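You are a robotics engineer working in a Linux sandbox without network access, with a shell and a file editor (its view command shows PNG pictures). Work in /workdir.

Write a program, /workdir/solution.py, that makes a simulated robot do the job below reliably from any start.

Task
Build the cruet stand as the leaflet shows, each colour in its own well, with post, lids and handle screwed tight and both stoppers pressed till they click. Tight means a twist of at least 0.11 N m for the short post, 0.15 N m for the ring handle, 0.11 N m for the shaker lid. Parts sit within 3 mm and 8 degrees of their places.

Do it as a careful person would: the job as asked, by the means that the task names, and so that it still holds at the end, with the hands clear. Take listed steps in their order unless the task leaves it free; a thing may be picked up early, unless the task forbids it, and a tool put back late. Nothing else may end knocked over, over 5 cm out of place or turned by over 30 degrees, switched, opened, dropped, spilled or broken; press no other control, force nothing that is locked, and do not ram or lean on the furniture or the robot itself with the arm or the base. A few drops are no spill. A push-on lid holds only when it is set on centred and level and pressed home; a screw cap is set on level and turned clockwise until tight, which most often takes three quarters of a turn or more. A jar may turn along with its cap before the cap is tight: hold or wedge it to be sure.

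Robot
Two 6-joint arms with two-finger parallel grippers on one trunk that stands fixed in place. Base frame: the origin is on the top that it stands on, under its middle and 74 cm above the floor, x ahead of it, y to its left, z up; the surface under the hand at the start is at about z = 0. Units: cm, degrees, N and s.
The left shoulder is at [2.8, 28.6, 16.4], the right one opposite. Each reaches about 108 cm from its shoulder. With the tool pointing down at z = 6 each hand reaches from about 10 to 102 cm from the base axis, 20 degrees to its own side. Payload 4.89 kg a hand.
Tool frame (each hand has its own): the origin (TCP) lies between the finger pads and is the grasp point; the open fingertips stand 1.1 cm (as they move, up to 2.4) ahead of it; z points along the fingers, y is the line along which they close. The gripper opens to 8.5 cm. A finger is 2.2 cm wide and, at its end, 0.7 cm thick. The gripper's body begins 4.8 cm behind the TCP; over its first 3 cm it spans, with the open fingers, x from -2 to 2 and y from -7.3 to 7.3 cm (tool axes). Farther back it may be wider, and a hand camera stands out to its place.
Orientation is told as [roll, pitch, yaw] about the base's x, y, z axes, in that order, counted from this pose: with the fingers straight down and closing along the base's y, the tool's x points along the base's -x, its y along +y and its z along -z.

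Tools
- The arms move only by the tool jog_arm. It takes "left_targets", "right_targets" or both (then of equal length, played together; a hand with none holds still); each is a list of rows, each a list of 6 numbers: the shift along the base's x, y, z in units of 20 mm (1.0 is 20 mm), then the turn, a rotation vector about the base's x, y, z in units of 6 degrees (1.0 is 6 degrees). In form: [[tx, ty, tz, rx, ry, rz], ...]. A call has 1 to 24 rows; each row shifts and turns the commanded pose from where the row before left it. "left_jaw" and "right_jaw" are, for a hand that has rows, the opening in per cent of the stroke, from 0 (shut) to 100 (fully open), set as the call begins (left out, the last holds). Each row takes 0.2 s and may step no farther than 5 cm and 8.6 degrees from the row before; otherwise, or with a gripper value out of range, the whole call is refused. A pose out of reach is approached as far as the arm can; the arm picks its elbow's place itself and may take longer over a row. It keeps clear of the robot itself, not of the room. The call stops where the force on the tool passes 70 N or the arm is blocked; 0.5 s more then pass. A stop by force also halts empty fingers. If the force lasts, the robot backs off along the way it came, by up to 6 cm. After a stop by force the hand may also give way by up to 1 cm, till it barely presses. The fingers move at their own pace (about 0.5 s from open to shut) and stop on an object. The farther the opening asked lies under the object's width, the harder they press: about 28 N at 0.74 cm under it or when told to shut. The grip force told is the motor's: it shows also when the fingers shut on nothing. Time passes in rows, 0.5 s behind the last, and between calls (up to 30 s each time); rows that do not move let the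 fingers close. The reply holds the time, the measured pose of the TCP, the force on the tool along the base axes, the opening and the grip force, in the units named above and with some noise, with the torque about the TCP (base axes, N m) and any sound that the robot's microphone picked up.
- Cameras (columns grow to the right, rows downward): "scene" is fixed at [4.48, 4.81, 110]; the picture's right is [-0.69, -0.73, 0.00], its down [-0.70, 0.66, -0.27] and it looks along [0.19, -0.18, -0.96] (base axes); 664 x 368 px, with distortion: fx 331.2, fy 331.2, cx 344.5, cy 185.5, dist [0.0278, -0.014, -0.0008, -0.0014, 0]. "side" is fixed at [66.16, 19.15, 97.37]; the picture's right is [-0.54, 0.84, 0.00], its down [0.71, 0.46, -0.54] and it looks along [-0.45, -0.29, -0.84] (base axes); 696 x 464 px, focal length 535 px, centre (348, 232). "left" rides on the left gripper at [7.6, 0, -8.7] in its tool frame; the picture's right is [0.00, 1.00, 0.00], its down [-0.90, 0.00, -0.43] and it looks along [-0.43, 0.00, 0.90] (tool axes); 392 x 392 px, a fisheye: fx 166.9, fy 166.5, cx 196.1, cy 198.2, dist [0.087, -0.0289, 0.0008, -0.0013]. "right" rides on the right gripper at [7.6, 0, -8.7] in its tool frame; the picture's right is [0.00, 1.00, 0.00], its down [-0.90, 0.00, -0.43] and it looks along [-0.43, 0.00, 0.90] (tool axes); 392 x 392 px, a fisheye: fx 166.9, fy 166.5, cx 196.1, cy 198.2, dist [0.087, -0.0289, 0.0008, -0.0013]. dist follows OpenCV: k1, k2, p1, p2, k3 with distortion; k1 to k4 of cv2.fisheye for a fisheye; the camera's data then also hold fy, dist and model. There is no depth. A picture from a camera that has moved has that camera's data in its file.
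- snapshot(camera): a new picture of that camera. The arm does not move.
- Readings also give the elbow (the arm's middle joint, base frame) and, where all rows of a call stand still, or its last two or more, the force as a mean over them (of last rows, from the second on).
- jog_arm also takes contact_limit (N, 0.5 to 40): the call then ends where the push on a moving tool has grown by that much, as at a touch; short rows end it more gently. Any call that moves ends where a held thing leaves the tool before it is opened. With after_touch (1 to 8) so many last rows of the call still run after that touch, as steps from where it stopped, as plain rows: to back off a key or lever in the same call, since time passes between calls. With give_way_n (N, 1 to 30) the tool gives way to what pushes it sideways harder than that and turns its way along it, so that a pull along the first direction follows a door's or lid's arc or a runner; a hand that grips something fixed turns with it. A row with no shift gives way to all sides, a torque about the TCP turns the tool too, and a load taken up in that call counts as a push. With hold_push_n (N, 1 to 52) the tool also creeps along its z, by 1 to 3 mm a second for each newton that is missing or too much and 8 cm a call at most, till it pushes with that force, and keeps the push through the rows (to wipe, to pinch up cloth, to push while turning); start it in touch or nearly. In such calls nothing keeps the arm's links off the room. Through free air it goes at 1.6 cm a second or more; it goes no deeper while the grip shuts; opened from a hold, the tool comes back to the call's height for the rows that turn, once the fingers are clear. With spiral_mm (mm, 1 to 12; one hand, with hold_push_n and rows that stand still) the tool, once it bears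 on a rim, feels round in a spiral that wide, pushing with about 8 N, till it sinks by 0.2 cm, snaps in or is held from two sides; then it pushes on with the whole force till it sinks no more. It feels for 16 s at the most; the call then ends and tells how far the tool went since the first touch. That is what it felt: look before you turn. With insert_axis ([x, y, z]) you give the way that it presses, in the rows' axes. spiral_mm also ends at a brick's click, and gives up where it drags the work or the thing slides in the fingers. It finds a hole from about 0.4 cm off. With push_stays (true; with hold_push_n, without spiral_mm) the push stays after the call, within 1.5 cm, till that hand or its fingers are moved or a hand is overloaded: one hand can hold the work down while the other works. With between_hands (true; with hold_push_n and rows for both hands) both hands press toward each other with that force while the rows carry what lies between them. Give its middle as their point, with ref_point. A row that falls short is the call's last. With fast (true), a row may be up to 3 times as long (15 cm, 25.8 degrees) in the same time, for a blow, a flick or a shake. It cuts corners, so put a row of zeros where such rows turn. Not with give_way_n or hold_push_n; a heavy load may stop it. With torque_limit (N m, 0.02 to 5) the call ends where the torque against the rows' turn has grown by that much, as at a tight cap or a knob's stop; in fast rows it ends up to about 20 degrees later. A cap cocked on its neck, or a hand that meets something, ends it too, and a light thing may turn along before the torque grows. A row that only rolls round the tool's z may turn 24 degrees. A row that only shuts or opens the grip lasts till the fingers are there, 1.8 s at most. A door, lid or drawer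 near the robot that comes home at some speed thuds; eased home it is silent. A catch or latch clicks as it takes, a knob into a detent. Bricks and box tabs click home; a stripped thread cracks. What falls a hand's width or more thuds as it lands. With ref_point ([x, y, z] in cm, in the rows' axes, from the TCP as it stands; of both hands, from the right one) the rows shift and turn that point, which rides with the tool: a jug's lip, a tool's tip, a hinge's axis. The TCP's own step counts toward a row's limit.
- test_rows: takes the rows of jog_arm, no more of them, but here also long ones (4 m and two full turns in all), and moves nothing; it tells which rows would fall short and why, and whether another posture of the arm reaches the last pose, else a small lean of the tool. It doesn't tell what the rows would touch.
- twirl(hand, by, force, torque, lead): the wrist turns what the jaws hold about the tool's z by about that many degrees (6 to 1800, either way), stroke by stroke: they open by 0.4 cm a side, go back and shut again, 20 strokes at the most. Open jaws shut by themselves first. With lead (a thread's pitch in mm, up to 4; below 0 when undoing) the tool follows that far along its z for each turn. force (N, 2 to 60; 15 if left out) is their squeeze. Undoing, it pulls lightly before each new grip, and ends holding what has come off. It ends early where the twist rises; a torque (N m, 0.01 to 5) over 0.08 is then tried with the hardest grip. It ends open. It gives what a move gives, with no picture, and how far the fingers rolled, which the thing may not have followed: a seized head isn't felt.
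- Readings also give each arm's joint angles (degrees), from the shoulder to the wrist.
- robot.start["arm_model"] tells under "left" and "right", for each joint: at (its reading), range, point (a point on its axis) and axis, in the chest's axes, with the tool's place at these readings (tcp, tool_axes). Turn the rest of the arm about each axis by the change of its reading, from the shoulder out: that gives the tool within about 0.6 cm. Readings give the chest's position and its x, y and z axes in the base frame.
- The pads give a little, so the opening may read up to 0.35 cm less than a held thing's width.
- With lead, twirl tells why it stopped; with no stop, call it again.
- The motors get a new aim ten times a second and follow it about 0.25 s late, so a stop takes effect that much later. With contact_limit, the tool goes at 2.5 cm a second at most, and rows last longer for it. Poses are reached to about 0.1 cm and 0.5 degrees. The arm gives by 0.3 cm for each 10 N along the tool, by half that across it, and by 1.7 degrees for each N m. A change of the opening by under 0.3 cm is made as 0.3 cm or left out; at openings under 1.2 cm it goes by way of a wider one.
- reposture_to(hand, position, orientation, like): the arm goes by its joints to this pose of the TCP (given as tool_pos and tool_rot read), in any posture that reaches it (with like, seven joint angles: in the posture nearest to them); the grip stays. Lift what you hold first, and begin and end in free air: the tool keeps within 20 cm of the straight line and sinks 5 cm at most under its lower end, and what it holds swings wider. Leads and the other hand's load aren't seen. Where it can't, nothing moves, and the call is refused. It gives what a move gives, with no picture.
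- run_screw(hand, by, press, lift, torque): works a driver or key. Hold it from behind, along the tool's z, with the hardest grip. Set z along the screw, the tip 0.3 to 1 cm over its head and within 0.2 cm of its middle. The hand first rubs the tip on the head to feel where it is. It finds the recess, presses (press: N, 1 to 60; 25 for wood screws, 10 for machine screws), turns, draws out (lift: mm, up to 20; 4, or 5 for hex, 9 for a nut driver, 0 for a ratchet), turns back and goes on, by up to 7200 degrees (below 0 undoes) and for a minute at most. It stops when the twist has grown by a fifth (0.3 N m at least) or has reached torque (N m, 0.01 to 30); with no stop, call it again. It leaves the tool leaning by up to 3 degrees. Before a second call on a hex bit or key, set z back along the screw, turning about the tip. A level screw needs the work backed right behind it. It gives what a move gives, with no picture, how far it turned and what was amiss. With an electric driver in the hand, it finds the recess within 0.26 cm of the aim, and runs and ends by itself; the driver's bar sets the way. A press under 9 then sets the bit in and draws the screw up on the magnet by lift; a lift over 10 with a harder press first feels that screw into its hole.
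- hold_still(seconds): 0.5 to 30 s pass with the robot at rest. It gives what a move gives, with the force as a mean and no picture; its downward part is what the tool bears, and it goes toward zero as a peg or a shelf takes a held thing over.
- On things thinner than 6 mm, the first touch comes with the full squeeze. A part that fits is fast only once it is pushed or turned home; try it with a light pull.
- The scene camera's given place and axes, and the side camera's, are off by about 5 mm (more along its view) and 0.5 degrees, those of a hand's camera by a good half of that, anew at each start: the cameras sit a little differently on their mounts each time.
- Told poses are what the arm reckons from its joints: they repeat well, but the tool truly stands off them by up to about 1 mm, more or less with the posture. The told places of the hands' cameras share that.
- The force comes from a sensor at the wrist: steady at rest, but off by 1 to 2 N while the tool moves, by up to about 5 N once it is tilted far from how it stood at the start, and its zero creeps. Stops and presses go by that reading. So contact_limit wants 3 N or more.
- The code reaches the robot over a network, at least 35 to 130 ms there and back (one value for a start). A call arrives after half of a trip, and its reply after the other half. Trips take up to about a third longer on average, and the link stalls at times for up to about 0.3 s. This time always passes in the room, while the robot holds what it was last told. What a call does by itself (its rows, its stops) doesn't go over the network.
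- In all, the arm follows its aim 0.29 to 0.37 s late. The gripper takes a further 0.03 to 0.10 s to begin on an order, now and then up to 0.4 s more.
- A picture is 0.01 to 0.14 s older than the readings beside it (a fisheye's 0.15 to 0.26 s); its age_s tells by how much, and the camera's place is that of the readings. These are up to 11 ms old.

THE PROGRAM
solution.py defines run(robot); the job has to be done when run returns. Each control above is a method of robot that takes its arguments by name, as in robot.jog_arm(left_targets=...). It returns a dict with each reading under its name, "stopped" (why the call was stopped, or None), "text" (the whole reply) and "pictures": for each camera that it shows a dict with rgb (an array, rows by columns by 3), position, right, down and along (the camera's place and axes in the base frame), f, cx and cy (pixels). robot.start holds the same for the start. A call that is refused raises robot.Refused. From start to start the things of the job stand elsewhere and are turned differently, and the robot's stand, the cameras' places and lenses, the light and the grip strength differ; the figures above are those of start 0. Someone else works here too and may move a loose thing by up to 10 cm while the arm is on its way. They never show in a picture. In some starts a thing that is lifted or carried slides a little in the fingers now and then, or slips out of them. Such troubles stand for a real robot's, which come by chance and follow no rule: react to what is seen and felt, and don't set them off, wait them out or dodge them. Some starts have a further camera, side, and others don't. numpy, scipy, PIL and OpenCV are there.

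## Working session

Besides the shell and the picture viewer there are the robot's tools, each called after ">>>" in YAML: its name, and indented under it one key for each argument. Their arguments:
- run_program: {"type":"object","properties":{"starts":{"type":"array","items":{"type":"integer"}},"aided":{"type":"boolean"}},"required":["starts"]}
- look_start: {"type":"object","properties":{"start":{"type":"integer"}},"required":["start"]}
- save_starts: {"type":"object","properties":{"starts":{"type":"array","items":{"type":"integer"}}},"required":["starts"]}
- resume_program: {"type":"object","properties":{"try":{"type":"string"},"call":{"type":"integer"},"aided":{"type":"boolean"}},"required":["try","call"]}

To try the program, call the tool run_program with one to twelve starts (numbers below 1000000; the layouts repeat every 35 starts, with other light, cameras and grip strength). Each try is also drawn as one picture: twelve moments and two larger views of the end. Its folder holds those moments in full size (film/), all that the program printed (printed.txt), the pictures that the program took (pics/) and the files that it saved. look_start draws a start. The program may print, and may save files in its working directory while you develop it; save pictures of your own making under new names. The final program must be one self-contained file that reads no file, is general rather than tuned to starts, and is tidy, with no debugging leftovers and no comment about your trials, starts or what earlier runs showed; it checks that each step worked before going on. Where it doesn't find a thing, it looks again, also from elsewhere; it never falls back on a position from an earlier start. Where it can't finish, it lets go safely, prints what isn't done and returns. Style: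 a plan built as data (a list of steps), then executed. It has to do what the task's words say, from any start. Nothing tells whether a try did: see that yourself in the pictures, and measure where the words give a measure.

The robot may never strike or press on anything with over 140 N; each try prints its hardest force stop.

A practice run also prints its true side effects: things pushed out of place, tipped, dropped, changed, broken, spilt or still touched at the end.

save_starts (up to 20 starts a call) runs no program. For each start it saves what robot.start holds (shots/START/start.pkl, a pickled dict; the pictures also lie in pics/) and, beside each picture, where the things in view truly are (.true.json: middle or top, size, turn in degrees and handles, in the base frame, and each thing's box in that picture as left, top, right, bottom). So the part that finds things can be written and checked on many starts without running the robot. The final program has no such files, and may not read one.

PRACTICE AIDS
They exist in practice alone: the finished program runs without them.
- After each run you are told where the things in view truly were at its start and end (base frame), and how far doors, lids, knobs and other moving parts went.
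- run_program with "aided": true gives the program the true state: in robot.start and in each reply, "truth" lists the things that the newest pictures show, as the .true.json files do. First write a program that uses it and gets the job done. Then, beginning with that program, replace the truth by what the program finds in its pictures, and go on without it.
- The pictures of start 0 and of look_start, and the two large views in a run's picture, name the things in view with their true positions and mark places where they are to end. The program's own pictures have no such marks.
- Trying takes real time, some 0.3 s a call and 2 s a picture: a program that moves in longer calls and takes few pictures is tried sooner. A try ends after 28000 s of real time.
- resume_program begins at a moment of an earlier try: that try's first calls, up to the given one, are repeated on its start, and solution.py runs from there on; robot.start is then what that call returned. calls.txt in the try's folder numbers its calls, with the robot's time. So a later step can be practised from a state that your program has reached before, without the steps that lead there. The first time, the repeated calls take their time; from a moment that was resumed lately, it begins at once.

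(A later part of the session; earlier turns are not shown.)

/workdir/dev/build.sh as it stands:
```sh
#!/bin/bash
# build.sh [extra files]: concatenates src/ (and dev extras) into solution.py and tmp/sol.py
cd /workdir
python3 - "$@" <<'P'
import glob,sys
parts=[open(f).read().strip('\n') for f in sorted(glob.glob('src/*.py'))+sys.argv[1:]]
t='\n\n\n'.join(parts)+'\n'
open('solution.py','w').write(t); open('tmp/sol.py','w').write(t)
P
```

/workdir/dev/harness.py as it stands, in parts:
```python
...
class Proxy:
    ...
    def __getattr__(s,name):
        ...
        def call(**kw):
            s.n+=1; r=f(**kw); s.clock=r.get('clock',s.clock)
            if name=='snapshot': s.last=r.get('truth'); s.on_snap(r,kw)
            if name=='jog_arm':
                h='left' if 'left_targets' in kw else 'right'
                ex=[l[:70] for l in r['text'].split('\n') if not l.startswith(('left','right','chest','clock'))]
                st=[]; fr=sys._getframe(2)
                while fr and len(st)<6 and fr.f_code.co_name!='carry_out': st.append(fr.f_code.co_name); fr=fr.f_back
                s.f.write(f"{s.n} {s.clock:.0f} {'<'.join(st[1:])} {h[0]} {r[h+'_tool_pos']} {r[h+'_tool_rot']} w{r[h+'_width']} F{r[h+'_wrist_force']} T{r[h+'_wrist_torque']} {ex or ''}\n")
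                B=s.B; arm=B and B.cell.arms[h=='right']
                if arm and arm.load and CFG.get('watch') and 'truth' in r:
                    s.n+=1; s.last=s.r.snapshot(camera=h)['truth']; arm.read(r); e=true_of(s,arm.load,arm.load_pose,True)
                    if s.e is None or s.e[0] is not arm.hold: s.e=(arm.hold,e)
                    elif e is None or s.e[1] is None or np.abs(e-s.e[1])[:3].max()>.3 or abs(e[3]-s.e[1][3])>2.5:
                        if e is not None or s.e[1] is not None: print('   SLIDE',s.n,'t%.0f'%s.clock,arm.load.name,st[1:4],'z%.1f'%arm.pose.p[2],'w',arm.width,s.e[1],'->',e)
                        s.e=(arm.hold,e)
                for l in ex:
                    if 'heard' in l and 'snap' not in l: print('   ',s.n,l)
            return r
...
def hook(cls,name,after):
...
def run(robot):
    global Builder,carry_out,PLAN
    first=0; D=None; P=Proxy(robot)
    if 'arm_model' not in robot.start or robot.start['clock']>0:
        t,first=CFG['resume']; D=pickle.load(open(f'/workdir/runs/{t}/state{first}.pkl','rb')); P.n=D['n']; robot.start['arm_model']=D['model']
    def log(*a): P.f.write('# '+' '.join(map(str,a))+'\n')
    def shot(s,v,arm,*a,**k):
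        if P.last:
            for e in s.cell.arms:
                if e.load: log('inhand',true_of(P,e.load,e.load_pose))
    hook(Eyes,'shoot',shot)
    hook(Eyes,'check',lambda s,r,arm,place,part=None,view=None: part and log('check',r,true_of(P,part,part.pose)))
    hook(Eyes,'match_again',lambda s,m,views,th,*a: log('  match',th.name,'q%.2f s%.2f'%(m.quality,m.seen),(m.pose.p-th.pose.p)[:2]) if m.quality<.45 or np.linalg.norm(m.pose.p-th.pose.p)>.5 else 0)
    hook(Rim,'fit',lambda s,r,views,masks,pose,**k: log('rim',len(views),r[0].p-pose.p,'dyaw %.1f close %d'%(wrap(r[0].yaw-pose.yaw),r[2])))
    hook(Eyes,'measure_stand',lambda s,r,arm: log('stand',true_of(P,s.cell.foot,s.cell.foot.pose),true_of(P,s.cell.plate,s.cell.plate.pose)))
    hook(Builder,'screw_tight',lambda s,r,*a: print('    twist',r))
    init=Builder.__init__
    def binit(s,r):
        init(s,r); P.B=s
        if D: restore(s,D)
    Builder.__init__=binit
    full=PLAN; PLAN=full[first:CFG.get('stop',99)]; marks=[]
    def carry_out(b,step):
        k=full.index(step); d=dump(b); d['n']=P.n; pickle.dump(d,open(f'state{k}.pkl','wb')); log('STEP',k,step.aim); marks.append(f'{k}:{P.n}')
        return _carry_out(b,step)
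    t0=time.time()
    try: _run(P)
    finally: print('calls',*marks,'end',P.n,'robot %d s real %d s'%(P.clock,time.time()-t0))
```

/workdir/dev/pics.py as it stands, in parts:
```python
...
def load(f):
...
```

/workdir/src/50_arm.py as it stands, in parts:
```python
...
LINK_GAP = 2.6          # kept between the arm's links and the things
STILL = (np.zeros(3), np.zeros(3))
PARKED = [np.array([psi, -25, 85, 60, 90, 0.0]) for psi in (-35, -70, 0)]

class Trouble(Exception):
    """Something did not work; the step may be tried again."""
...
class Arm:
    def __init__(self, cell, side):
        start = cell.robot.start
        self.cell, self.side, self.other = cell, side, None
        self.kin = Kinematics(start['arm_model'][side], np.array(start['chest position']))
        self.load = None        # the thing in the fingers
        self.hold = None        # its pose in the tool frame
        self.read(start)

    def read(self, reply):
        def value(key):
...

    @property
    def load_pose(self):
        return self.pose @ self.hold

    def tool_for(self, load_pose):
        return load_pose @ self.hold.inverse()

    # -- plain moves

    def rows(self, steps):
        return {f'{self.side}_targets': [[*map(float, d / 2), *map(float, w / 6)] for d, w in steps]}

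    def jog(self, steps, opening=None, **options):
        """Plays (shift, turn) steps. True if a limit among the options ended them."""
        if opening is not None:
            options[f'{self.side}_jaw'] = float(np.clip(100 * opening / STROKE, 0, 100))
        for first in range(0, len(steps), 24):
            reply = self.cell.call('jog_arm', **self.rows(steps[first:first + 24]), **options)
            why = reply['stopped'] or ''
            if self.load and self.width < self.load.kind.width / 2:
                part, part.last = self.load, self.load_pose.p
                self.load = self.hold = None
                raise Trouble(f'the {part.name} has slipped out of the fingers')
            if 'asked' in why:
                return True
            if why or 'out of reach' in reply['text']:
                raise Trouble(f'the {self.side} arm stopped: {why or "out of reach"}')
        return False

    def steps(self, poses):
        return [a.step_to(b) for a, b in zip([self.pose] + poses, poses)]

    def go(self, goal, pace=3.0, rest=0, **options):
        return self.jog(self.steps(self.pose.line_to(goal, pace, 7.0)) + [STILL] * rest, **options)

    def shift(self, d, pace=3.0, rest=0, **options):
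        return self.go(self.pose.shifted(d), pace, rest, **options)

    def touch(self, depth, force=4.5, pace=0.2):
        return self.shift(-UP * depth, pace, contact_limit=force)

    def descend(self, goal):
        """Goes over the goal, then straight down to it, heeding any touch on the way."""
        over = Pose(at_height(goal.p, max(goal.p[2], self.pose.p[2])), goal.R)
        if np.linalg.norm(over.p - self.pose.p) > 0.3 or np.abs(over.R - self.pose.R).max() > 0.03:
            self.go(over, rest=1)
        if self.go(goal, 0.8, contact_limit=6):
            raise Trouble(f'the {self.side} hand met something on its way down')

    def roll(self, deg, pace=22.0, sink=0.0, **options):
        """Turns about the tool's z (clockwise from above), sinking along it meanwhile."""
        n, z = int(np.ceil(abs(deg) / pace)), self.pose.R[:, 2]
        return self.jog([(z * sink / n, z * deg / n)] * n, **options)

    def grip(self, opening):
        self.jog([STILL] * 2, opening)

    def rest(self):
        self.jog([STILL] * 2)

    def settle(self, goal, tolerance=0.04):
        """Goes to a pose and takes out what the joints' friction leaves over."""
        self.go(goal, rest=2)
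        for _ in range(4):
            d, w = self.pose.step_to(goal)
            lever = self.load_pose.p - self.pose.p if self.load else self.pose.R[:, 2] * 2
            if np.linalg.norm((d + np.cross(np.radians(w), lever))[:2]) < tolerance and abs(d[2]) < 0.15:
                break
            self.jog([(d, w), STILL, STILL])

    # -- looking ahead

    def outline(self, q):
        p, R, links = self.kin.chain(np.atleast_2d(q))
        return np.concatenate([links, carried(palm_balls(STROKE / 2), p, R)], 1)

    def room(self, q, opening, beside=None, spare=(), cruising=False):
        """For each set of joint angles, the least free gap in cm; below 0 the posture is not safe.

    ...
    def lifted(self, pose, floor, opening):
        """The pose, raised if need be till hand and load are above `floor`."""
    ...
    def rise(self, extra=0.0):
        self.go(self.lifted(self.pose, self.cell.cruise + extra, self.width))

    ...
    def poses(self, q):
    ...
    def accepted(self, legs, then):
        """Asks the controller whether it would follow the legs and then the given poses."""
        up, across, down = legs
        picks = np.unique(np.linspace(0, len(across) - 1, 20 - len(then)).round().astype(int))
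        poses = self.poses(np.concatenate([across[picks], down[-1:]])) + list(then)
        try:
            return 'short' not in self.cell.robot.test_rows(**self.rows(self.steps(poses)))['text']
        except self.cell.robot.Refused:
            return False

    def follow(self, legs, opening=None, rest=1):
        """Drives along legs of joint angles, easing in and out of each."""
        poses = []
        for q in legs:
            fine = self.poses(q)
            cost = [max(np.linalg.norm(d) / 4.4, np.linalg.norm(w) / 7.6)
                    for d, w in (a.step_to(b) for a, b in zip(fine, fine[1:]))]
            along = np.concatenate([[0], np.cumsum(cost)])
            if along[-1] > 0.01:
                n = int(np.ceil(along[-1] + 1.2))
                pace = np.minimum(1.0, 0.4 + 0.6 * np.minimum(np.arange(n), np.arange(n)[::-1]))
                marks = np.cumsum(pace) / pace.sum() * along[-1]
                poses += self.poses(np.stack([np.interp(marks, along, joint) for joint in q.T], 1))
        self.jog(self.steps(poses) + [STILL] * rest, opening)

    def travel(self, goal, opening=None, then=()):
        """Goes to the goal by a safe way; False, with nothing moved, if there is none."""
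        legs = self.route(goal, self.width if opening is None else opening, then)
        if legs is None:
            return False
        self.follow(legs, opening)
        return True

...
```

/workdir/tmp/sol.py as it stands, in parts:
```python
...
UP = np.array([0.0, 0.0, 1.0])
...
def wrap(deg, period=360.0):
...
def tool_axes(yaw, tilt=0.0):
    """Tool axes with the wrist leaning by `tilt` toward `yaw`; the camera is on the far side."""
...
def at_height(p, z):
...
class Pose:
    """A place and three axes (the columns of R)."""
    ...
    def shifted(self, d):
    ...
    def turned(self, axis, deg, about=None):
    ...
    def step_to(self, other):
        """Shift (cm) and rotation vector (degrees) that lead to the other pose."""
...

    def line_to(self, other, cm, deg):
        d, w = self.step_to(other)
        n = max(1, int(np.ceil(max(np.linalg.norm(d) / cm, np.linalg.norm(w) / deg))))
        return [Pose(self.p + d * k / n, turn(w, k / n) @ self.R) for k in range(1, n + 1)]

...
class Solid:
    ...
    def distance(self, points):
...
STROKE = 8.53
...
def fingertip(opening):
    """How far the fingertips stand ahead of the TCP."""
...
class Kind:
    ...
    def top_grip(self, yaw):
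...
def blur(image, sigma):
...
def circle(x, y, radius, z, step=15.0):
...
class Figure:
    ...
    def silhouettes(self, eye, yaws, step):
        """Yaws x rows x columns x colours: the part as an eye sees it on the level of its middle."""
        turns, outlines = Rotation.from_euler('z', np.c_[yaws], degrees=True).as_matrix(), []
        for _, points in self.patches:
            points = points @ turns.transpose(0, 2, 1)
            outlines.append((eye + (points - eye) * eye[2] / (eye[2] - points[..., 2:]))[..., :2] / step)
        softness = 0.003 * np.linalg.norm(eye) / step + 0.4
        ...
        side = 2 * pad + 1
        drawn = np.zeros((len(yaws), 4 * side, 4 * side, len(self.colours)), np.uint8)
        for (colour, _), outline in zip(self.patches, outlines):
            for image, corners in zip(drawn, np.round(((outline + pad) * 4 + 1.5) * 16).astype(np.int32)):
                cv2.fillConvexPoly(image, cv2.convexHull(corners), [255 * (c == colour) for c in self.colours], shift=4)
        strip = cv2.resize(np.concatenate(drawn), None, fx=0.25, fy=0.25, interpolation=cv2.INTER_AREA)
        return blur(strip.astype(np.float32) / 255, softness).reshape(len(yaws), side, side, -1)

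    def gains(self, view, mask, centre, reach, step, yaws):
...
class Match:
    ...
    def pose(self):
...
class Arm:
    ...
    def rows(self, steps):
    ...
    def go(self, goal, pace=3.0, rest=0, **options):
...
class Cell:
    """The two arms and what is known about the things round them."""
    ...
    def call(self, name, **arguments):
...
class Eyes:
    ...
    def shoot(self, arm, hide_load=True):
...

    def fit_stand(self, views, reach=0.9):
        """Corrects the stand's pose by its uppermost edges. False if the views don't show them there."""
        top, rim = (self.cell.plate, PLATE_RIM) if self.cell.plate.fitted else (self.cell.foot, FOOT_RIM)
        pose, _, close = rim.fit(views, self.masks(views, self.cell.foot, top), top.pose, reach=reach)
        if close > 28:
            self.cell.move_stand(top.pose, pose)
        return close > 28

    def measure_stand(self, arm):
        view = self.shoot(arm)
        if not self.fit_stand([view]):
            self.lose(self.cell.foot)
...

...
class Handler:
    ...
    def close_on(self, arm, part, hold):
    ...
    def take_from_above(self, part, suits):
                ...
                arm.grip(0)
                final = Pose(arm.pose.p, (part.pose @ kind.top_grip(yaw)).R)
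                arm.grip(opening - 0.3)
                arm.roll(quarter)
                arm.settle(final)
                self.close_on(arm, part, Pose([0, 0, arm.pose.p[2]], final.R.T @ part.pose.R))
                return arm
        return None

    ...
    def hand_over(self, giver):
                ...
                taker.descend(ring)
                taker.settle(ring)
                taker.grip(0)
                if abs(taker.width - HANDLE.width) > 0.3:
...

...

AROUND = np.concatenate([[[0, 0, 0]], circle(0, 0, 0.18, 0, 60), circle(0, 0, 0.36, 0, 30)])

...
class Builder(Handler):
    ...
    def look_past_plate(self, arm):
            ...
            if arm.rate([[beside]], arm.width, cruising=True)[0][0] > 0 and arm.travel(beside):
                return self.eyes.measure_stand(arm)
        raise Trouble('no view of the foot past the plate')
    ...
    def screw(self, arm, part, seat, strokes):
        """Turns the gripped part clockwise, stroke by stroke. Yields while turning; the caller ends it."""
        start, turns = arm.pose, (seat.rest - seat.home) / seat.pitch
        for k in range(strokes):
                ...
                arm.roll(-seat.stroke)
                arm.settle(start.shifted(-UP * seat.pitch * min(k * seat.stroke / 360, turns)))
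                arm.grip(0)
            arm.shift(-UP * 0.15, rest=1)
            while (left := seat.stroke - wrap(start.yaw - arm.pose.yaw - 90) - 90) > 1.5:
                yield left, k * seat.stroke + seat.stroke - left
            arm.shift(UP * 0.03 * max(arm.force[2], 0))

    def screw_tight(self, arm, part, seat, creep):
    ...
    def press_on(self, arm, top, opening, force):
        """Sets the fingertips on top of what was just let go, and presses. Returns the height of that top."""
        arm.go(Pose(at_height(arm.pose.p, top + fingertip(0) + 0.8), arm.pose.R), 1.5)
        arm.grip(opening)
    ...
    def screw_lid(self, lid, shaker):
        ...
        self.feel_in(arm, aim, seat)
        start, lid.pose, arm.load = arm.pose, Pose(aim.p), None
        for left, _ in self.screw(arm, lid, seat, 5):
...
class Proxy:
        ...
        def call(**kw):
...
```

```bash
cd /workdir && cat > dev/x5.py <<'E'
def run(robot):
    np.set_printoptions(precision=2,suppress=True,linewidth=200)
    c=Cell(robot); a=c.arms[1]
    a.go(Pose([36,-18,32],tool_axes(30))); a.go(Pose([32,-8,20],tool_axes(100)),rest=3)
    Z=np.zeros(3)
    for name,d,w in (('x',[.03,0,0],Z),('y',[0,.03,0],Z),('z',[0,0,-.03],Z),('rx',Z,[.15,0,0])):
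        p0=a.pose; out=[]
        for s in [1]*9+[-1]*9:
            r=c.call('jog_arm',**a.rows([(np.array(d)*s,np.array(w)*s)])); e=p0.step_to(a.pose); out.append(np.r_[e[0],e[1][:2]])
        print(name); print(np.array(out).T)
    print(r['text'])
E
dev/build.sh dev/x5.py
```

```text
(no output)
```

>>> run_program:
  starts: [0]

```text
start 0: the program ran to its end; ended at 64 s after 74 calls; force stops 0; side effects: none; picture: runs/033_start0/film.png
truly, at the start (base frame, cm): cruet stand foot middle [32.1, -7.8, 1.6], turned -88.0 degrees; guard plate middle [33.3, -38.1, 0.9], turned 91.0 degrees; oil cruet middle [26.3, -52.3, 5.9], turned -41.0 degrees; vinegar cruet middle [18.0, 11.3, 5.9], turned -11.0 degrees; salt shaker middle [43.6, -21.8, 3.5], turned 21.0 degrees; pepper shaker middle [49.0, 5.9, 3.5], turned -46.0 degrees; toothpick cup middle [11.5, -24.4, 3.1], turned -57.0 degrees; short post middle [19.1, -9.9, 0.9], turned -156.0 degrees; ring handle middle [34.3, 7.9, 0.6], turned 60.0 degrees; shaker lid middle [42.2, -6.1, 0.9], turned 79.0 degrees; shaker lid middle [42.7, 1.4, 0.9], turned -152.0 degrees; cruet stopper middle [47.8, -6.2, 1.3], turned -176.0 degrees; cruet stopper middle [18.7, 2.6, 1.3], turned 33.0 degrees; leaflet middle [64.4, -3.1, 13.3], turned -87.0 degrees; parts block middle [43.0, 18.5, 1.2], turned -90.0 degrees
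truly, at the end (base frame, cm): cruet stand foot middle [32.1, -7.8, 1.6], turned -88.0 degrees; guard plate middle [33.3, -38.1, 0.9], turned 91.0 degrees; oil cruet middle [26.3, -52.3, 5.9], turned -41.0 degrees; vinegar cruet middle [18.0, 11.3, 5.9], turned -11.0 degrees; salt shaker middle [43.6, -21.8, 3.5], turned 21.0 degrees; pepper shaker middle [49.0, 5.9, 3.5], turned -46.0 degrees; toothpick cup middle [11.5, -24.4, 3.1], turned -57.0 degrees; short post middle [19.1, -9.9, 0.9], turned -156.0 degrees; ring handle middle [34.3, 7.9, 0.6], turned 60.0 degrees; shaker lid middle [42.2, -6.1, 0.9], turned 79.0 degrees; shaker lid middle [42.7, 1.4, 0.9], turned -152.0 degrees; cruet stopper middle [47.8, -6.2, 1.3], turned -176.0 degrees; cruet stopper middle [18.7, 2.6, 1.3], turned 33.0 degrees; leaflet middle [64.4, -3.1, 13.3], turned -87.0 degrees; parts block middle [43.0, 18.5, 1.2], turned -90.0 degrees
    0.    0.    0.    0.    0.    0.    0.    0.    0.    0.    0.    0.    0.  ]]
y
[[ 0.    0.    0.   -0.06 -0.06 -0.01 -0.01 -0.01 -0.06 -0.06  0.01  0.01  0.01 -0.06 -0.06  0.    0.    0.  ]
 [-0.01 -0.01  0.    0.07  0.06  0.14  0.14  0.14  0.19  0.19  0.12  0.12  0.12  0.06  0.06 -0.02 -0.02 -0.02]
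 [ 0.    0.    0.    0.    0.   -0.02 -0.01 -0.01  0.    0.   -0.01 -0.01 -0.01 -0.02 -0.03 -0.02 -0.02 -0.02]
 [ 0.    0.    0.    0.    0.    0.    0.    0.    0.    0.    0.    0.    0.    0.    0.    0.    0.    0.  ]
 [-0.   -0.   -0.    0.   -0.   -0.   -0.   -0.   -0.   -0.   -0.   -0.   -0.   -0.   -0.   -0.   -0.   -0.  ]]
z
[[ 0.    0.    0.   -0.04 -0.04 -0.04 -0.04 -0.06 -0.06 -0.06 -0.06 -0.06 -0.06 -0.06 -0.06 -0.06 -0.06 -0.06]
 [ 0.    0.    0.   -0.05 -0.04 -0.04 -0.04 -0.04 -0.04 -0.04 -0.04 -0.05 -0.05 -0.05 -0.06 -0.06 -0.06 -0.06]
 [ 0.    0.    0.   -0.1  -0.09 -0.09 -0.09 -0.2  -0.2  -0.2  -0.2  -0.08 -0.09 -0.09  0.02  0.01  0.01  0.01]
 [ 0.    0.    0.    0.    0.    0.    0.    0.    0.    0.    0.    0.    0.    0.    0.    0.    0.    0.  ]
 [ 0.    0.    0.    0.    0.    0.    0.    0.    0.    0.    0.    0.    0.    0.    0.    0.    0.    0.  ]]
rx
[[ 0.    0.    0.    0.    0.    0.06  0.06  0.05  0.05  0.05  0.05  0.05  0.05  0.06  0.03  0.03  0.04  0.04]
 [ 0.    0.    0.    0.01  0.    0.09  0.09  0.08  0.08  0.08  0.08  0.08  0.09  0.09  0.07  0.07  0.08  0.07]
 [ 0.    0.    0.09  0.1   0.1   0.08  0.09  0.08  0.09  0.08  0.08  0.08  0.09  0.08  0.08  0.07  0.07  0.07]
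 [ 0.    0.    0.36  0.36  0.36  0.71  0.71  1.07  1.07  1.07  1.07  1.07  0.71  0.71  0.37  0.36  0.    0.  ]
 [ 0.    0.   -0.34 -0.34 -0.34  0.02  0.02 -0.32 -0.32 -0.32 -0.32 -0.32  0.02  0.02 -0.34 -0.34  0.    0.  ]]
clock: 64.1
left_tool_pos: [64.27, 14.38, 25.34]
left_tool_rot: [-0.1, 0.0, 0.0]
left_wrist_force: [0.0, -0.2, 0.2]
left_wrist_torque: [0.02, 0.01, -0.01]
left_width: 8.53
left_grip_force: 0.0
left_joint angles: [13.3, 19.9, 0.0, 80.1, 100.0, 89.9, 13.3]
left_elbow: [19.89, 38.0, 56.42]
right_tool_pos: [32.03, -7.91, 20.03]
right_tool_rot: [0.2, -0.2, 100.0]
right_wrist_force: [-0.1, -0.7, -0.6]
right_wrist_torque: [0.11, -0.02, 0.02]
right_width: 8.53
right_grip_force: 0.0
right_joint angles: [34.3, -7.8, 0.0, 119.1, 111.2, 89.8, -65.8]
right_elbow: [0.82, -44.7, 58.5]
right joints allow a turn about the tool's z of: [240.0, -110.0]
chest position: [-0.01, 0.01, 16.4]
chest axes: [[1.0, 0.0, 0.0], [0.0, 1.0, 0.0], [0.0, 0.0, 1.0]]
```

```bash
cd /workdir && grep -h -o "the commanded pose[^']*" runs/0*/printed.txt | sort | uniq -c | sort -rn | head -5; head -8 runs/033_start0/printed.txt; grep -E "screw" runs/032_start0/trace.txt | awk '$1>193' | cut -c1-165 | sed 's/<screw_tight<g<screw_on//' | tail -42
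```

```text
     13 the commanded pose now lies on the row
      1 the commanded pose is now the measured one
x
[[ 0.07  0.07  0.13  0.13  0.13  0.22  0.29  0.28  0.28  0.28  0.28  0.28  0.19  0.12  0.12  0.12  0.12  0.05]
 [ 0.07  0.07 -0.02 -0.02 -0.02  0.06 -0.02 -0.01 -0.01 -0.01 -0.01 -0.01  0.05 -0.02 -0.01 -0.01 -0.01  0.07]
 [ 0.02  0.02  0.02  0.02  0.02  0.    0.01  0.01  0.01  0.01  0.01  0.01 -0.01  0.    0.    0.    0.   -0.01]
 [ 0.    0.    0.    0.    0.    0.    0.    0.    0.    0.    0.    0.   -0.    0.    0.    0.    0.   -0.  ]
 [ 0.    0.    0.    0.    0.    0.    0.    0.    0.    0.    0.    0.    0.    0.    0.    0.    0.    0.  ]]
y
[[ 0.    0.    0.   -0.06 -0.06 -0.01 -0.01 -0.01 -0.06 -0.06  0.01  0.01  0.01 -0.06 -0.06  0.    0.    0.  ]
231 314 settle<screw r [31.99, -7.74, 5.21] [0.1, -0.1, 107.3] w2.81 F[0.3, 0.0, -0.5] T[-0.02, 0.02, 0.02] 
232 315 settle<screw r [31.99, -7.74, 5.21] [-0.1, 0.3, 106.8] w2.81 F[-0.1, 0.3, -0.8] T[-0.05, -0.04, 0.0] 
233 316 grip<screw r [31.96, -7.75, 5.22] [-0.1, 0.3, 106.8] w1.76 F[-1.0, -0.3, -0.2] T[-0.06, 0.03, 0.01] 
234 317 go<shift<screw<screw_tight<g r [31.97, -7.75, 5.22] [-0.1, 0.3, 106.8] w1.76 F[-1.4, -0.7, 4.9] T[-0.11, 0.09, 0.01] 
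235 321 roll<screw_post r [32.01, -7.78, 5.18] [-0.2, -0.4, -12.8] w1.76 F[-2.1, -1.4, 4.7] T[0.0, -0.06, 0.04] 
236 321 go<shift<screw<screw_tight<g r [32.01, -7.78, 5.18] [-0.2, -0.4, -12.9] w1.76 F[-0.7, -0.5, -0.5] T[0.06, -0.1, 0.03] 
237 323 grip<screw r [32.01, -7.78, 5.18] [-0.2, -0.4, -12.9] w2.81 F[-0.5, -0.3, -0.5] T[0.04, -0.08, 0.01] 
238 324 roll<screw r [32.0, -7.79, 5.16] [-0.4, 0.2, 107.4] w2.81 F[-0.1, -0.1, -0.3] T[-0.02, 0.0, 0.03] 
239 326 go<settle<screw<screw_tight<g r [32.01, -7.78, 5.16] [-0.3, 0.3, 107.2] w2.81 F[-0.1, 0.3, -0.3] T[-0.05, -0.01, 0.03] 
240 327 grip<screw r [31.99, -7.78, 5.16] [0.0, -0.1, 107.2] w1.76 F[-0.7, 0.2, -0.3] T[-0.05, -0.11, 0.03] 
241 328 go<shift<screw<screw_tight<g r [31.99, -7.78, 5.16] [0.0, -0.1, 107.2] w1.76 F[-1.1, -0.3, 2.3] T[-0.06, -0.08, 0.02] 
242 332 roll<screw_post r [32.02, -7.79, 5.12] [0.0, -0.1, -13.1] w1.76 F[-1.8, 0.1, 2.2] T[-0.07, -0.14, 0.04] 
243 332 go<shift<screw<screw_tight<g r [32.02, -7.79, 5.12] [0.0, -0.1, -13.1] w1.76 F[-0.6, 0.7, -0.3] T[-0.08, -0.11, 0.02] 
244 334 grip<screw r [32.02, -7.79, 5.12] [0.0, -0.1, -13.1] w2.81 F[-0.9, 0.6, -0.5] T[-0.07, -0.14, 0.03] 
245 336 roll<screw r [32.04, -7.77, 5.1] [0.2, 0.2, 106.9] w2.81 F[-0.4, 0.3, -1.0] T[-0.04, -0.08, 0.02] 
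246 337 go<settle<screw<screw_tight<g r [32.0, -7.79, 5.09] [-0.3, 0.0, 107.2] w2.81 F[-0.4, 0.1, -0.6] T[-0.04, -0.08, 0.03] 
247 338 grip<screw r [31.97, -7.81, 5.1] [-0.2, 0.0, 107.2] w1.76 F[-1.3, -1.3, -0.2] T[0.02, 0.03, 0.01] 
248 339 go<shift<screw<screw_tight<g r [31.97, -7.81, 5.09] [-0.2, 0.0, 107.2] w1.76 F[-1.1, -0.9, 2.4] T[-0.01, 0.05, 0.01] 
249 343 roll<screw_post r [31.97, -7.81, 5.06] [-0.2, -0.2, -13.0] w1.76 F[-1.6, 0.2, 2.1] T[-0.11, -0.04, 0.04] 
250 344 go<shift<screw<screw_tight<g r [31.97, -7.81, 5.06] [-0.1, -0.2, -13.0] w1.76 F[-1.6, 0.3, 2.2] T[-0.12, -0.05, 0.03] 
251 345 grip<screw r [31.97, -7.8, 5.05] [-0.1, -0.2, -13.0] w2.81 F[-0.4, 0.5, -0.6] T[-0.11, -0.06, 0.02] 
252 347 roll<screw r [31.94, -7.8, 5.03] [0.0, 0.0, 107.1] w2.81 F[-0.1, -0.1, -0.5] T[0.02, -0.03, 0.02] 
253 348 go<settle<screw<screw_tight<g r [31.95, -7.8, 5.04] [0.0, 0.0, 106.9] w2.81 F[-0.2, 0.1, -0.6] T[-0.03, -0.04, 0.02] 
254 349 settle<screw r [32.02, -7.73, 5.14] [0.0, 0.0, 106.9] w2.81 F[-0.3, -0.1, -0.9] T[0.01, -0.04, -0.01] 
255 350 settle<screw r [32.1, -7.78, 5.05] [-0.3, 0.5, 107.4] w2.81 F[-0.2, 0.6, -0.8] T[-0.09, -0.04, 0.02] 
256 351 settle<screw r [31.98, -7.8, 5.02] [0.0, 0.0, 106.9] w2.81 F[0.3, 0.6, -1.1] T[-0.07, 0.02, 0.04] 
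257 353 grip<screw r [31.95, -7.81, 5.03] [0.0, 0.0, 106.9] w1.76 F[-1.6, -0.5, -0.5] T[-0.04, -0.01, 0.02] 
258 354 go<shift<screw<screw_tight<g r [31.95, -7.81, 5.03] [0.0, 0.0, 106.9] w1.76 F[-1.3, -0.5, 1.7] T[-0.07, 0.02, 0.02] 
259 357 roll<screw_post r [31.96, -7.82, 5.0] [-0.1, -0.2, -13.1] w1.76 F[-1.3, -0.6, 2.2] T[0.01, -0.01, 0.03] 
260 358 go<shift<screw<screw_tight<g r [31.97, -7.82, 5.0] [-0.1, -0.2, -13.0] w1.76 F[-0.5, 0.2, -0.8] T[-0.03, -0.06, -0.01] 
261 359 grip<screw r [31.96, -7.82, 5.0] [-0.1, -0.2, -13.0] w2.81 F[-0.3, 0.1, -1.1] T[-0.02, -0.06, 0.01] 
262 361 roll<screw r [31.94, -7.82, 4.97] [-0.1, 0.1, 107.2] w2.81 F[-0.4, 0.5, -0.6] T[-0.08, -0.07, 0.02] 
263 362 go<settle<screw<screw_tight<g r [31.99, -7.73, 5.07] [-0.1, 0.1, 107.0] w2.81 F[-0.3, 0.4, -1.0] T[-0.07, -0.06, 0.02] 
264 364 settle<screw r [31.99, -7.74, 5.07] [-0.1, 0.1, 106.9] w2.81 F[-0.2, 0.6, -0.9] T[-0.11, -0.04, 0.01] 
265 365 grip<screw r [31.97, -7.76, 5.07] [-0.1, 0.0, 107.0] w1.76 F[-1.7, 2.8, 0.9] T[-0.03, -0.02, 0.0] 
266 366 go<shift<screw<screw_tight<g r [31.97, -7.75, 5.07] [-0.1, 0.1, 107.0] w1.76 F[-1.4, -0.5, 4.7] T[-0.05, 0.03, 0.03] 
267 370 roll<screw_post r [32.05, -7.81, 5.04] [-0.2, -0.3, -0.8] w1.76 F[-0.2, 0.4, 0.2] T[-0.03, 0.03, -0.1] ['stopped in row 15 (right hand
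268 371 roll<screw_post r [32.05, -7.82, 5.04] [-0.2, -0.3, -5.6] w1.76 F[-0.3, 0.3, 0.0] T[-0.08, -0.05, 0.2] 
269 372 roll<screw_post r [32.05, -7.82, 5.04] [-0.2, -0.3, -10.5] w1.76 F[0.2, 0.1, -0.3] T[-0.07, 0.01, 0.2] 
270 373 roll<screw_post r [32.06, -7.82, 5.03] [-0.2, -0.3, -15.2] w1.76 F[-0.6, 0.0, -0.4] T[-0.04, -0.14, 0.24] 
271 374 grip<let_go<leave<screw_on<screw_post r [32.06, -7.82, 5.03] [-0.2, -0.3, -15.8] w3.08 F[-0.6, 0.5, -0.6] T[-0.08, -0.09, 0.01] 
272 375 go<rise<screw_on<screw_post r [32.04, -7.83, 15.99] [-0.1, -0.4, -15.8] w3.08 F[-0.3, 0.7, -0.3] T[-0.11, -0.06, 0.03] 
```

```bash
cd /workdir && python3 - <<'P'
import sys; sys.path.insert(0,'dev'); from ed import sub
t=open('src/50_arm.py').read()
a=t.index("    # -- plain moves"); b=t.index("    # -- looking ahead")
t=t[:a]+'''    # -- plain moves

    def rows(self, poses):
        steps = [a.step_to(b) for a, b in zip([self.aim] + poses, poses)]
        return {f'{self.side}_targets': [[*map(float, d / 2), *map(float, w / 6)] for d, w in steps]}

    def jog(self, poses, opening=None, **options):
        """Plays a row for each pose. True if a limit among the options ended them."""
        if opening is not None:
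            options[f'{self.side}_jaw'] = float(np.clip(100 * opening / STROKE, 0, 100))
        for first in range(0, len(poses), 24):
            way = [self.aim] + poses[first:first + 24]
            reply = self.cell.call('jog_arm', **self.rows(way[1:]), **options)
            why = reply['stopped'] or 'out of reach' * ('out of reach' in reply['text'])
            self.aim = self.pose if why else way[-1]
            if 'lies on the row' in reply['text']:
                passed = [pose for a, b in zip(way, way[1:]) for pose in a.line_to(b, 0.04, 0.5)]
                self.aim = min(passed, key=self.pose.distance)
            if self.load and self.width < self.load.kind.width / 2:
                part, part.last = self.load, self.load_pose.p
                self.load = self.hold = None
                raise Trouble(f'the {part.name} has slipped out of the fingers')
            if 'asked' in why:
                return True
            if why:
                raise Trouble(f'the {self.side} arm stopped: {why}')
        return False

    def go(self, goal, pace=3.0, rest=0, **options):
        return self.jog(self.aim.line_to(goal, pace, 7.0) + [goal] * rest, **options)

    def shift(self, d, pace=3.0, rest=0, **options):
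        return self.go(self.aim.shifted(d), pace, rest, **options)

    def touch(self, depth, force=4.5, pace=0.2):
        return self.shift(-UP * depth, pace, contact_limit=force)

    def descend(self, goal):
        """Goes over the goal, then straight down to it, heeding any touch on the way."""
        over = Pose(at_height(goal.p, max(goal.p[2], self.aim.p[2])), goal.R)
        if self.aim.distance(over) > 0.3:
            self.go(over, rest=1)
        if self.go(goal, 0.8, contact_limit=6):
            raise Trouble(f'the {self.side} hand met something on its way down')

    def roll(self, deg, pace=22.0, sink=0.0, **options):
        """Turns about the tool's z (clockwise from above), sinking along it meanwhile."""
        z, shares = self.aim.R[:, 2], np.linspace(0, 1, 1 + int(np.ceil(abs(deg) / pace)))[1:]
        return self.jog([self.aim.turned(z, deg * t).shifted(z * sink * t) for t in shares], **options)

    def grip(self, opening):
        self.jog([self.aim] * 2, opening)

    def rest(self):
        self.jog([self.aim] * 2)

    def settle(self, goal):
        """Goes to a pose, and shifts for what the tool's slight lean there does to the load's lower end."""
        self.go(goal, rest=2)
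        lean = np.cross(np.radians(self.pose.step_to(goal)[1]), self.load_pose.p - self.pose.p)
        if np.linalg.norm(lean) > 0.03:
            self.shift(lean, rest=1)

'''+t[b:]
open('src/50_arm.py','w').write(t)
sub('50',"STILL = (np.zeros(3), np.zeros(3))\n","")
sub('50',"        self.read(start)\n","        self.read(start)\n        self.aim = self.pose    # what the arm was last told; rows count from there\n")
sub('50',"self.rows(self.steps(poses))","self.rows(poses)")
sub('50',"self.jog(self.steps(poses) + [STILL] * rest, opening)","self.jog(poses + [goal] * 2, opening)")
sub('50',"def follow(self, legs, opening=None, rest=1):","def follow(self, legs, goal, opening):")
sub('50',"self.follow(legs, opening)","self.follow(legs, goal, opening)")
sub('50',"self.go(self.lifted(self.pose, self.cell.cruise + extra, self.width))","self.go(self.lifted(Pose(at_height(self.aim.p, self.pose.p[2]), self.aim.R), self.cell.cruise + extra, self.width))")
sub('10',"    def line_to(","""    def distance(self, other):
        \"\"\"A measure in cm in which six degrees count as one.\"\"\"
        return np.linalg.norm(self.p - other.p) + 6.75 * np.linalg.norm(self.R - other.R)

    def line_to(""")
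sub('40',"""        drawn = np.zeros((len(yaws), 4 * side, 4 * side, len(self.colours)), np.uint8)
        for (colour, _), outline in zip(self.patches, outlines):
            for image, corners in zip(drawn, np.round(((outline + pad) * 4 + 1.5) * 16).astype(np.int32)):
                cv2.fillConvexPoly(image, cv2.convexHull(corners), [255 * (c == colour) for c in self.colours], shift=4)
        strip = cv2.resize(np.concatenate(drawn), None, fx=0.25, fy=0.25, interpolation=cv2.INTER_AREA)
        return blur(strip.astype(np.float32) / 255, softness).reshape(len(yaws), side, side, -1)
""","""        drawn, labels = np.zeros((len(yaws), 4 * side, 4 * side), np.uint8), {c: k + 1 for k, c in enumerate(self.colours)}
        for (colour, _), outline in zip(self.patches, outlines):
            for image, corners in zip(drawn, np.round(((outline + pad) * 4 + 1.5) * 16).astype(np.int32)):
                cv2.fillConvexPoly(image, cv2.convexHull(corners), labels.get(colour, 0), shift=4)
        strips = [cv2.resize(np.float32(np.concatenate(drawn) == k), None, fx=0.25, fy=0.25, interpolation=cv2.INTER_AREA)
                  for k in labels.values()]
        return blur(np.dstack(strips), softness).reshape(len(yaws), side, side, -1)
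""")
sub('80',"""                final = Pose(arm.pose.p, (part.pose @ kind.top_grip(yaw)).R)
                arm.grip(opening - 0.3)
                arm.roll(quarter)
                arm.settle(final)
                self.close_on(arm, part, Pose([0, 0, arm.pose.p[2]], final.R.T @ part.pose.R))
""","""                centred = arm.pose.p
                arm.grip(opening - 0.3)
                arm.roll(quarter)
                across = (centred - arm.pose.p) @ arm.aim.R[:, 0]
                self.close_on(arm, part, Pose([across, 0, arm.pose.p[2]], arm.aim.R.T @ part.pose.R))
""")
sub('80',"                taker.settle(ring)\n","")
sub('85',"AROUND = np.concatenate([[[0, 0, 0]], circle(0, 0, 0.18, 0, 60), circle(0, 0, 0.36, 0, 30)])",
 "AROUND = np.concatenate([[[0, 0, 0]], circle(0, 0, 0.13, 0, 60), circle(0, 0, 0.26, 0, 36), circle(0, 0, 0.4, 0, 30)])")
sub('85',"start, turns = arm.pose, (seat","start, turns = arm.aim, (seat")
sub('85',"arm.settle(start.shifted(-UP * seat.pitch * min(k * seat.stroke / 360, turns)))","arm.go(start.shifted(-UP * seat.pitch * min(k * seat.stroke / 360, turns)))")
sub('85',"wrap(start.yaw - arm.pose.yaw - 90)","wrap(start.yaw - arm.aim.yaw - 90)")
sub('85',"""            arm.shift(UP * 0.03 * max(arm.force[2], 0))
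""","""            arm.shift(UP * 0.15)
""")
sub('85',"start, lid.pose, arm.load = arm.pose, Pose(aim.p), None","start, lid.pose, arm.load = arm.aim, Pose(aim.p), None")
sub('85',"arm.go(Pose(at_height(arm.pose.p, top + fingertip(0) + 0.8), arm.pose.R), 1.5)","arm.go(Pose(at_height(arm.aim.p, top + fingertip(0) + 0.8), arm.aim.R), 1.5)")
sub('85',"                return self.eyes.measure_stand(arm)","                return self.eyes.measure_stand(arm, ignore=0.25)")
sub('70',"""    def fit_stand(self, views, reach=0.9):
        \"\"\"Corrects the stand's pose by its uppermost edges. False if the views don't show them there.\"\"\"
""","""    def fit_stand(self, views, ignore=0.0):
        \"\"\"Corrects the stand's pose, if by more than `ignore`, by its upper edges. False if the views don't show them.\"\"\"
""")
sub('70',"top.pose, reach=reach)\n        if close > 28:","top.pose)\n        if close > 28 and pose.distance(top.pose) > ignore:")
sub('70',"""    def measure_stand(self, arm):
        view = self.shoot(arm)
        if not self.fit_stand([view]):""","""    def measure_stand(self, arm, ignore=0.0):
        view = self.shoot(arm)
        if not self.fit_stand([view], ignore):""")
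sub('dev/harness.py',"lambda s,r,arm: log('stand'","lambda s,r,arm,**k: log('stand'")
sub('dev/harness.py',"s.f.write(f\"{s.n} {s.clock:.0f}","s.f.write(f\"{s.n} {s.clock:.0f}")
sub('dev/harness.py',"    hook(Eyes,'shoot',shot)\n","""    hook(Eyes,'shoot',shot)
    hook(Arm,'rest',lambda a,r: np.linalg.norm(a.aim.p-a.pose.p)>.13 and log('AIMOFF',a.aim.p-a.pose.p))
""")
P
echo '{"watch":1,"resume":["032_start0",7]}' > tmp/cfg.json; dev/build.sh dev/harness.py; python3 -c "
import cv2,numpy as np
print(cv2.remap(np.zeros((20,20,7),np.float32),np.ones((5,5,2),np.float32),None,cv2.INTER_LINEAR).shape, cv2.GaussianBlur(np.zeros((20,20,7),np.float32),(0,0),1).shape)"
```

```text
(5, 5, 7) (20, 20, 7)
```

>>> resume_program:
  try: "032_start0"
  call: 565
  aided: true

```text
start 0: the program ran to its end; ended at 898 s after 212 calls; force stops 0; side effects: none; picture: runs/034_start0/film.png
truly, at the start (base frame, cm): cruet stand foot middle [32.1, -7.8, 1.6], turned -88.0 degrees; guard plate middle [33.3, -38.1, 0.9], turned 91.0 degrees; oil cruet middle [26.3, -52.3, 5.9], turned -41.0 degrees; vinegar cruet middle [18.0, 11.3, 5.9], turned -11.0 degrees; salt shaker middle [43.6, -21.8, 3.5], turned 21.0 degrees; pepper shaker middle [49.0, 5.9, 3.5], turned -46.0 degrees; toothpick cup middle [11.5, -24.4, 3.1], turned -57.0 degrees; short post middle [19.1, -9.9, 0.9], turned -156.0 degrees; ring handle middle [34.3, 7.9, 0.6], turned 60.0 degrees; shaker lid middle [42.2, -6.1, 0.9], turned 79.0 degrees; shaker lid middle [42.7, 1.4, 0.9], turned -152.0 degrees; cruet stopper middle [47.8, -6.2, 1.3], turned -176.0 degrees; cruet stopper middle [18.7, 2.6, 1.3], turned 33.0 degrees; leaflet middle [64.4, -3.1, 13.3], turned -87.0 degrees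; parts block middle [43.0, 18.5, 1.2], turned -90.0 degrees
truly, at the end (base frame, cm): cruet stand foot middle [32.1, -7.7, 1.6], turned -88.0 degrees; guard plate middle [32.1, -7.7, 5.5], turned -88.0 degrees; oil cruet middle [29.9, 22.1, 5.9], turned -41.0 degrees; vinegar cruet middle [18.0, 11.3, 5.9], turned -11.0 degrees; salt shaker middle [28.4, -4.6, 4.7], turned -22.0 degrees; pepper shaker middle [28.6, -10.9, 4.7], turned -179.0 degrees; toothpick cup middle [36.1, -7.5, 4.3], turned -86.0 degrees; short post middle [32.1, -7.7, 4.7], turned 90.0 degrees; ring handle middle [34.3, 7.9, 0.6], turned 60.0 degrees; shaker lid middle [28.6, -10.9, 8.1], turned -145.0 degrees; shaker lid middle [42.7, 1.4, 0.9], turned -152.0 degrees; cruet stopper middle [47.8, -6.2, 1.3], turned -176.0 degrees; cruet stopper middle [18.7, 2.6, 1.3], turned 33.0 degrees; parts block middle [43.0, 18.5, 1.2], turned -90.0 degrees; leaflet middle [64.4, -3.1, 13.3], turned -87.0 degrees
8.877441860465117 [0.06 0.09 0.17 0.16 0.13 0.12 0.19]
screw a lid onto the pepper shaker: the right arm stopped: stopped in row 5 (right hand): the held thing left the tool; the commanded pose is now the measured one
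screw a lid onto the pepper shaker: no longer in its place: lid 1
screw a lid onto the pepper shaker: no longer in its place: lid 1
screw a lid onto the pepper shaker: no longer in its place: lid 1
screw a lid onto the pepper shaker: no longer in its place: lid 1
screw a lid onto the pepper shaker: no longer in its place: lid 1
Not done: screw a lid onto the pepper shaker; screw a lid onto the salt shaker; stand the vinegar cruet in its well; stand the oil cruet in its well; press a stopper into the vinegar cruet; press a stopper into the oil cruet; screw the ring handle onto the post; take the hands away
calls 7:565 end 777 robot 897 s real 130 s
```

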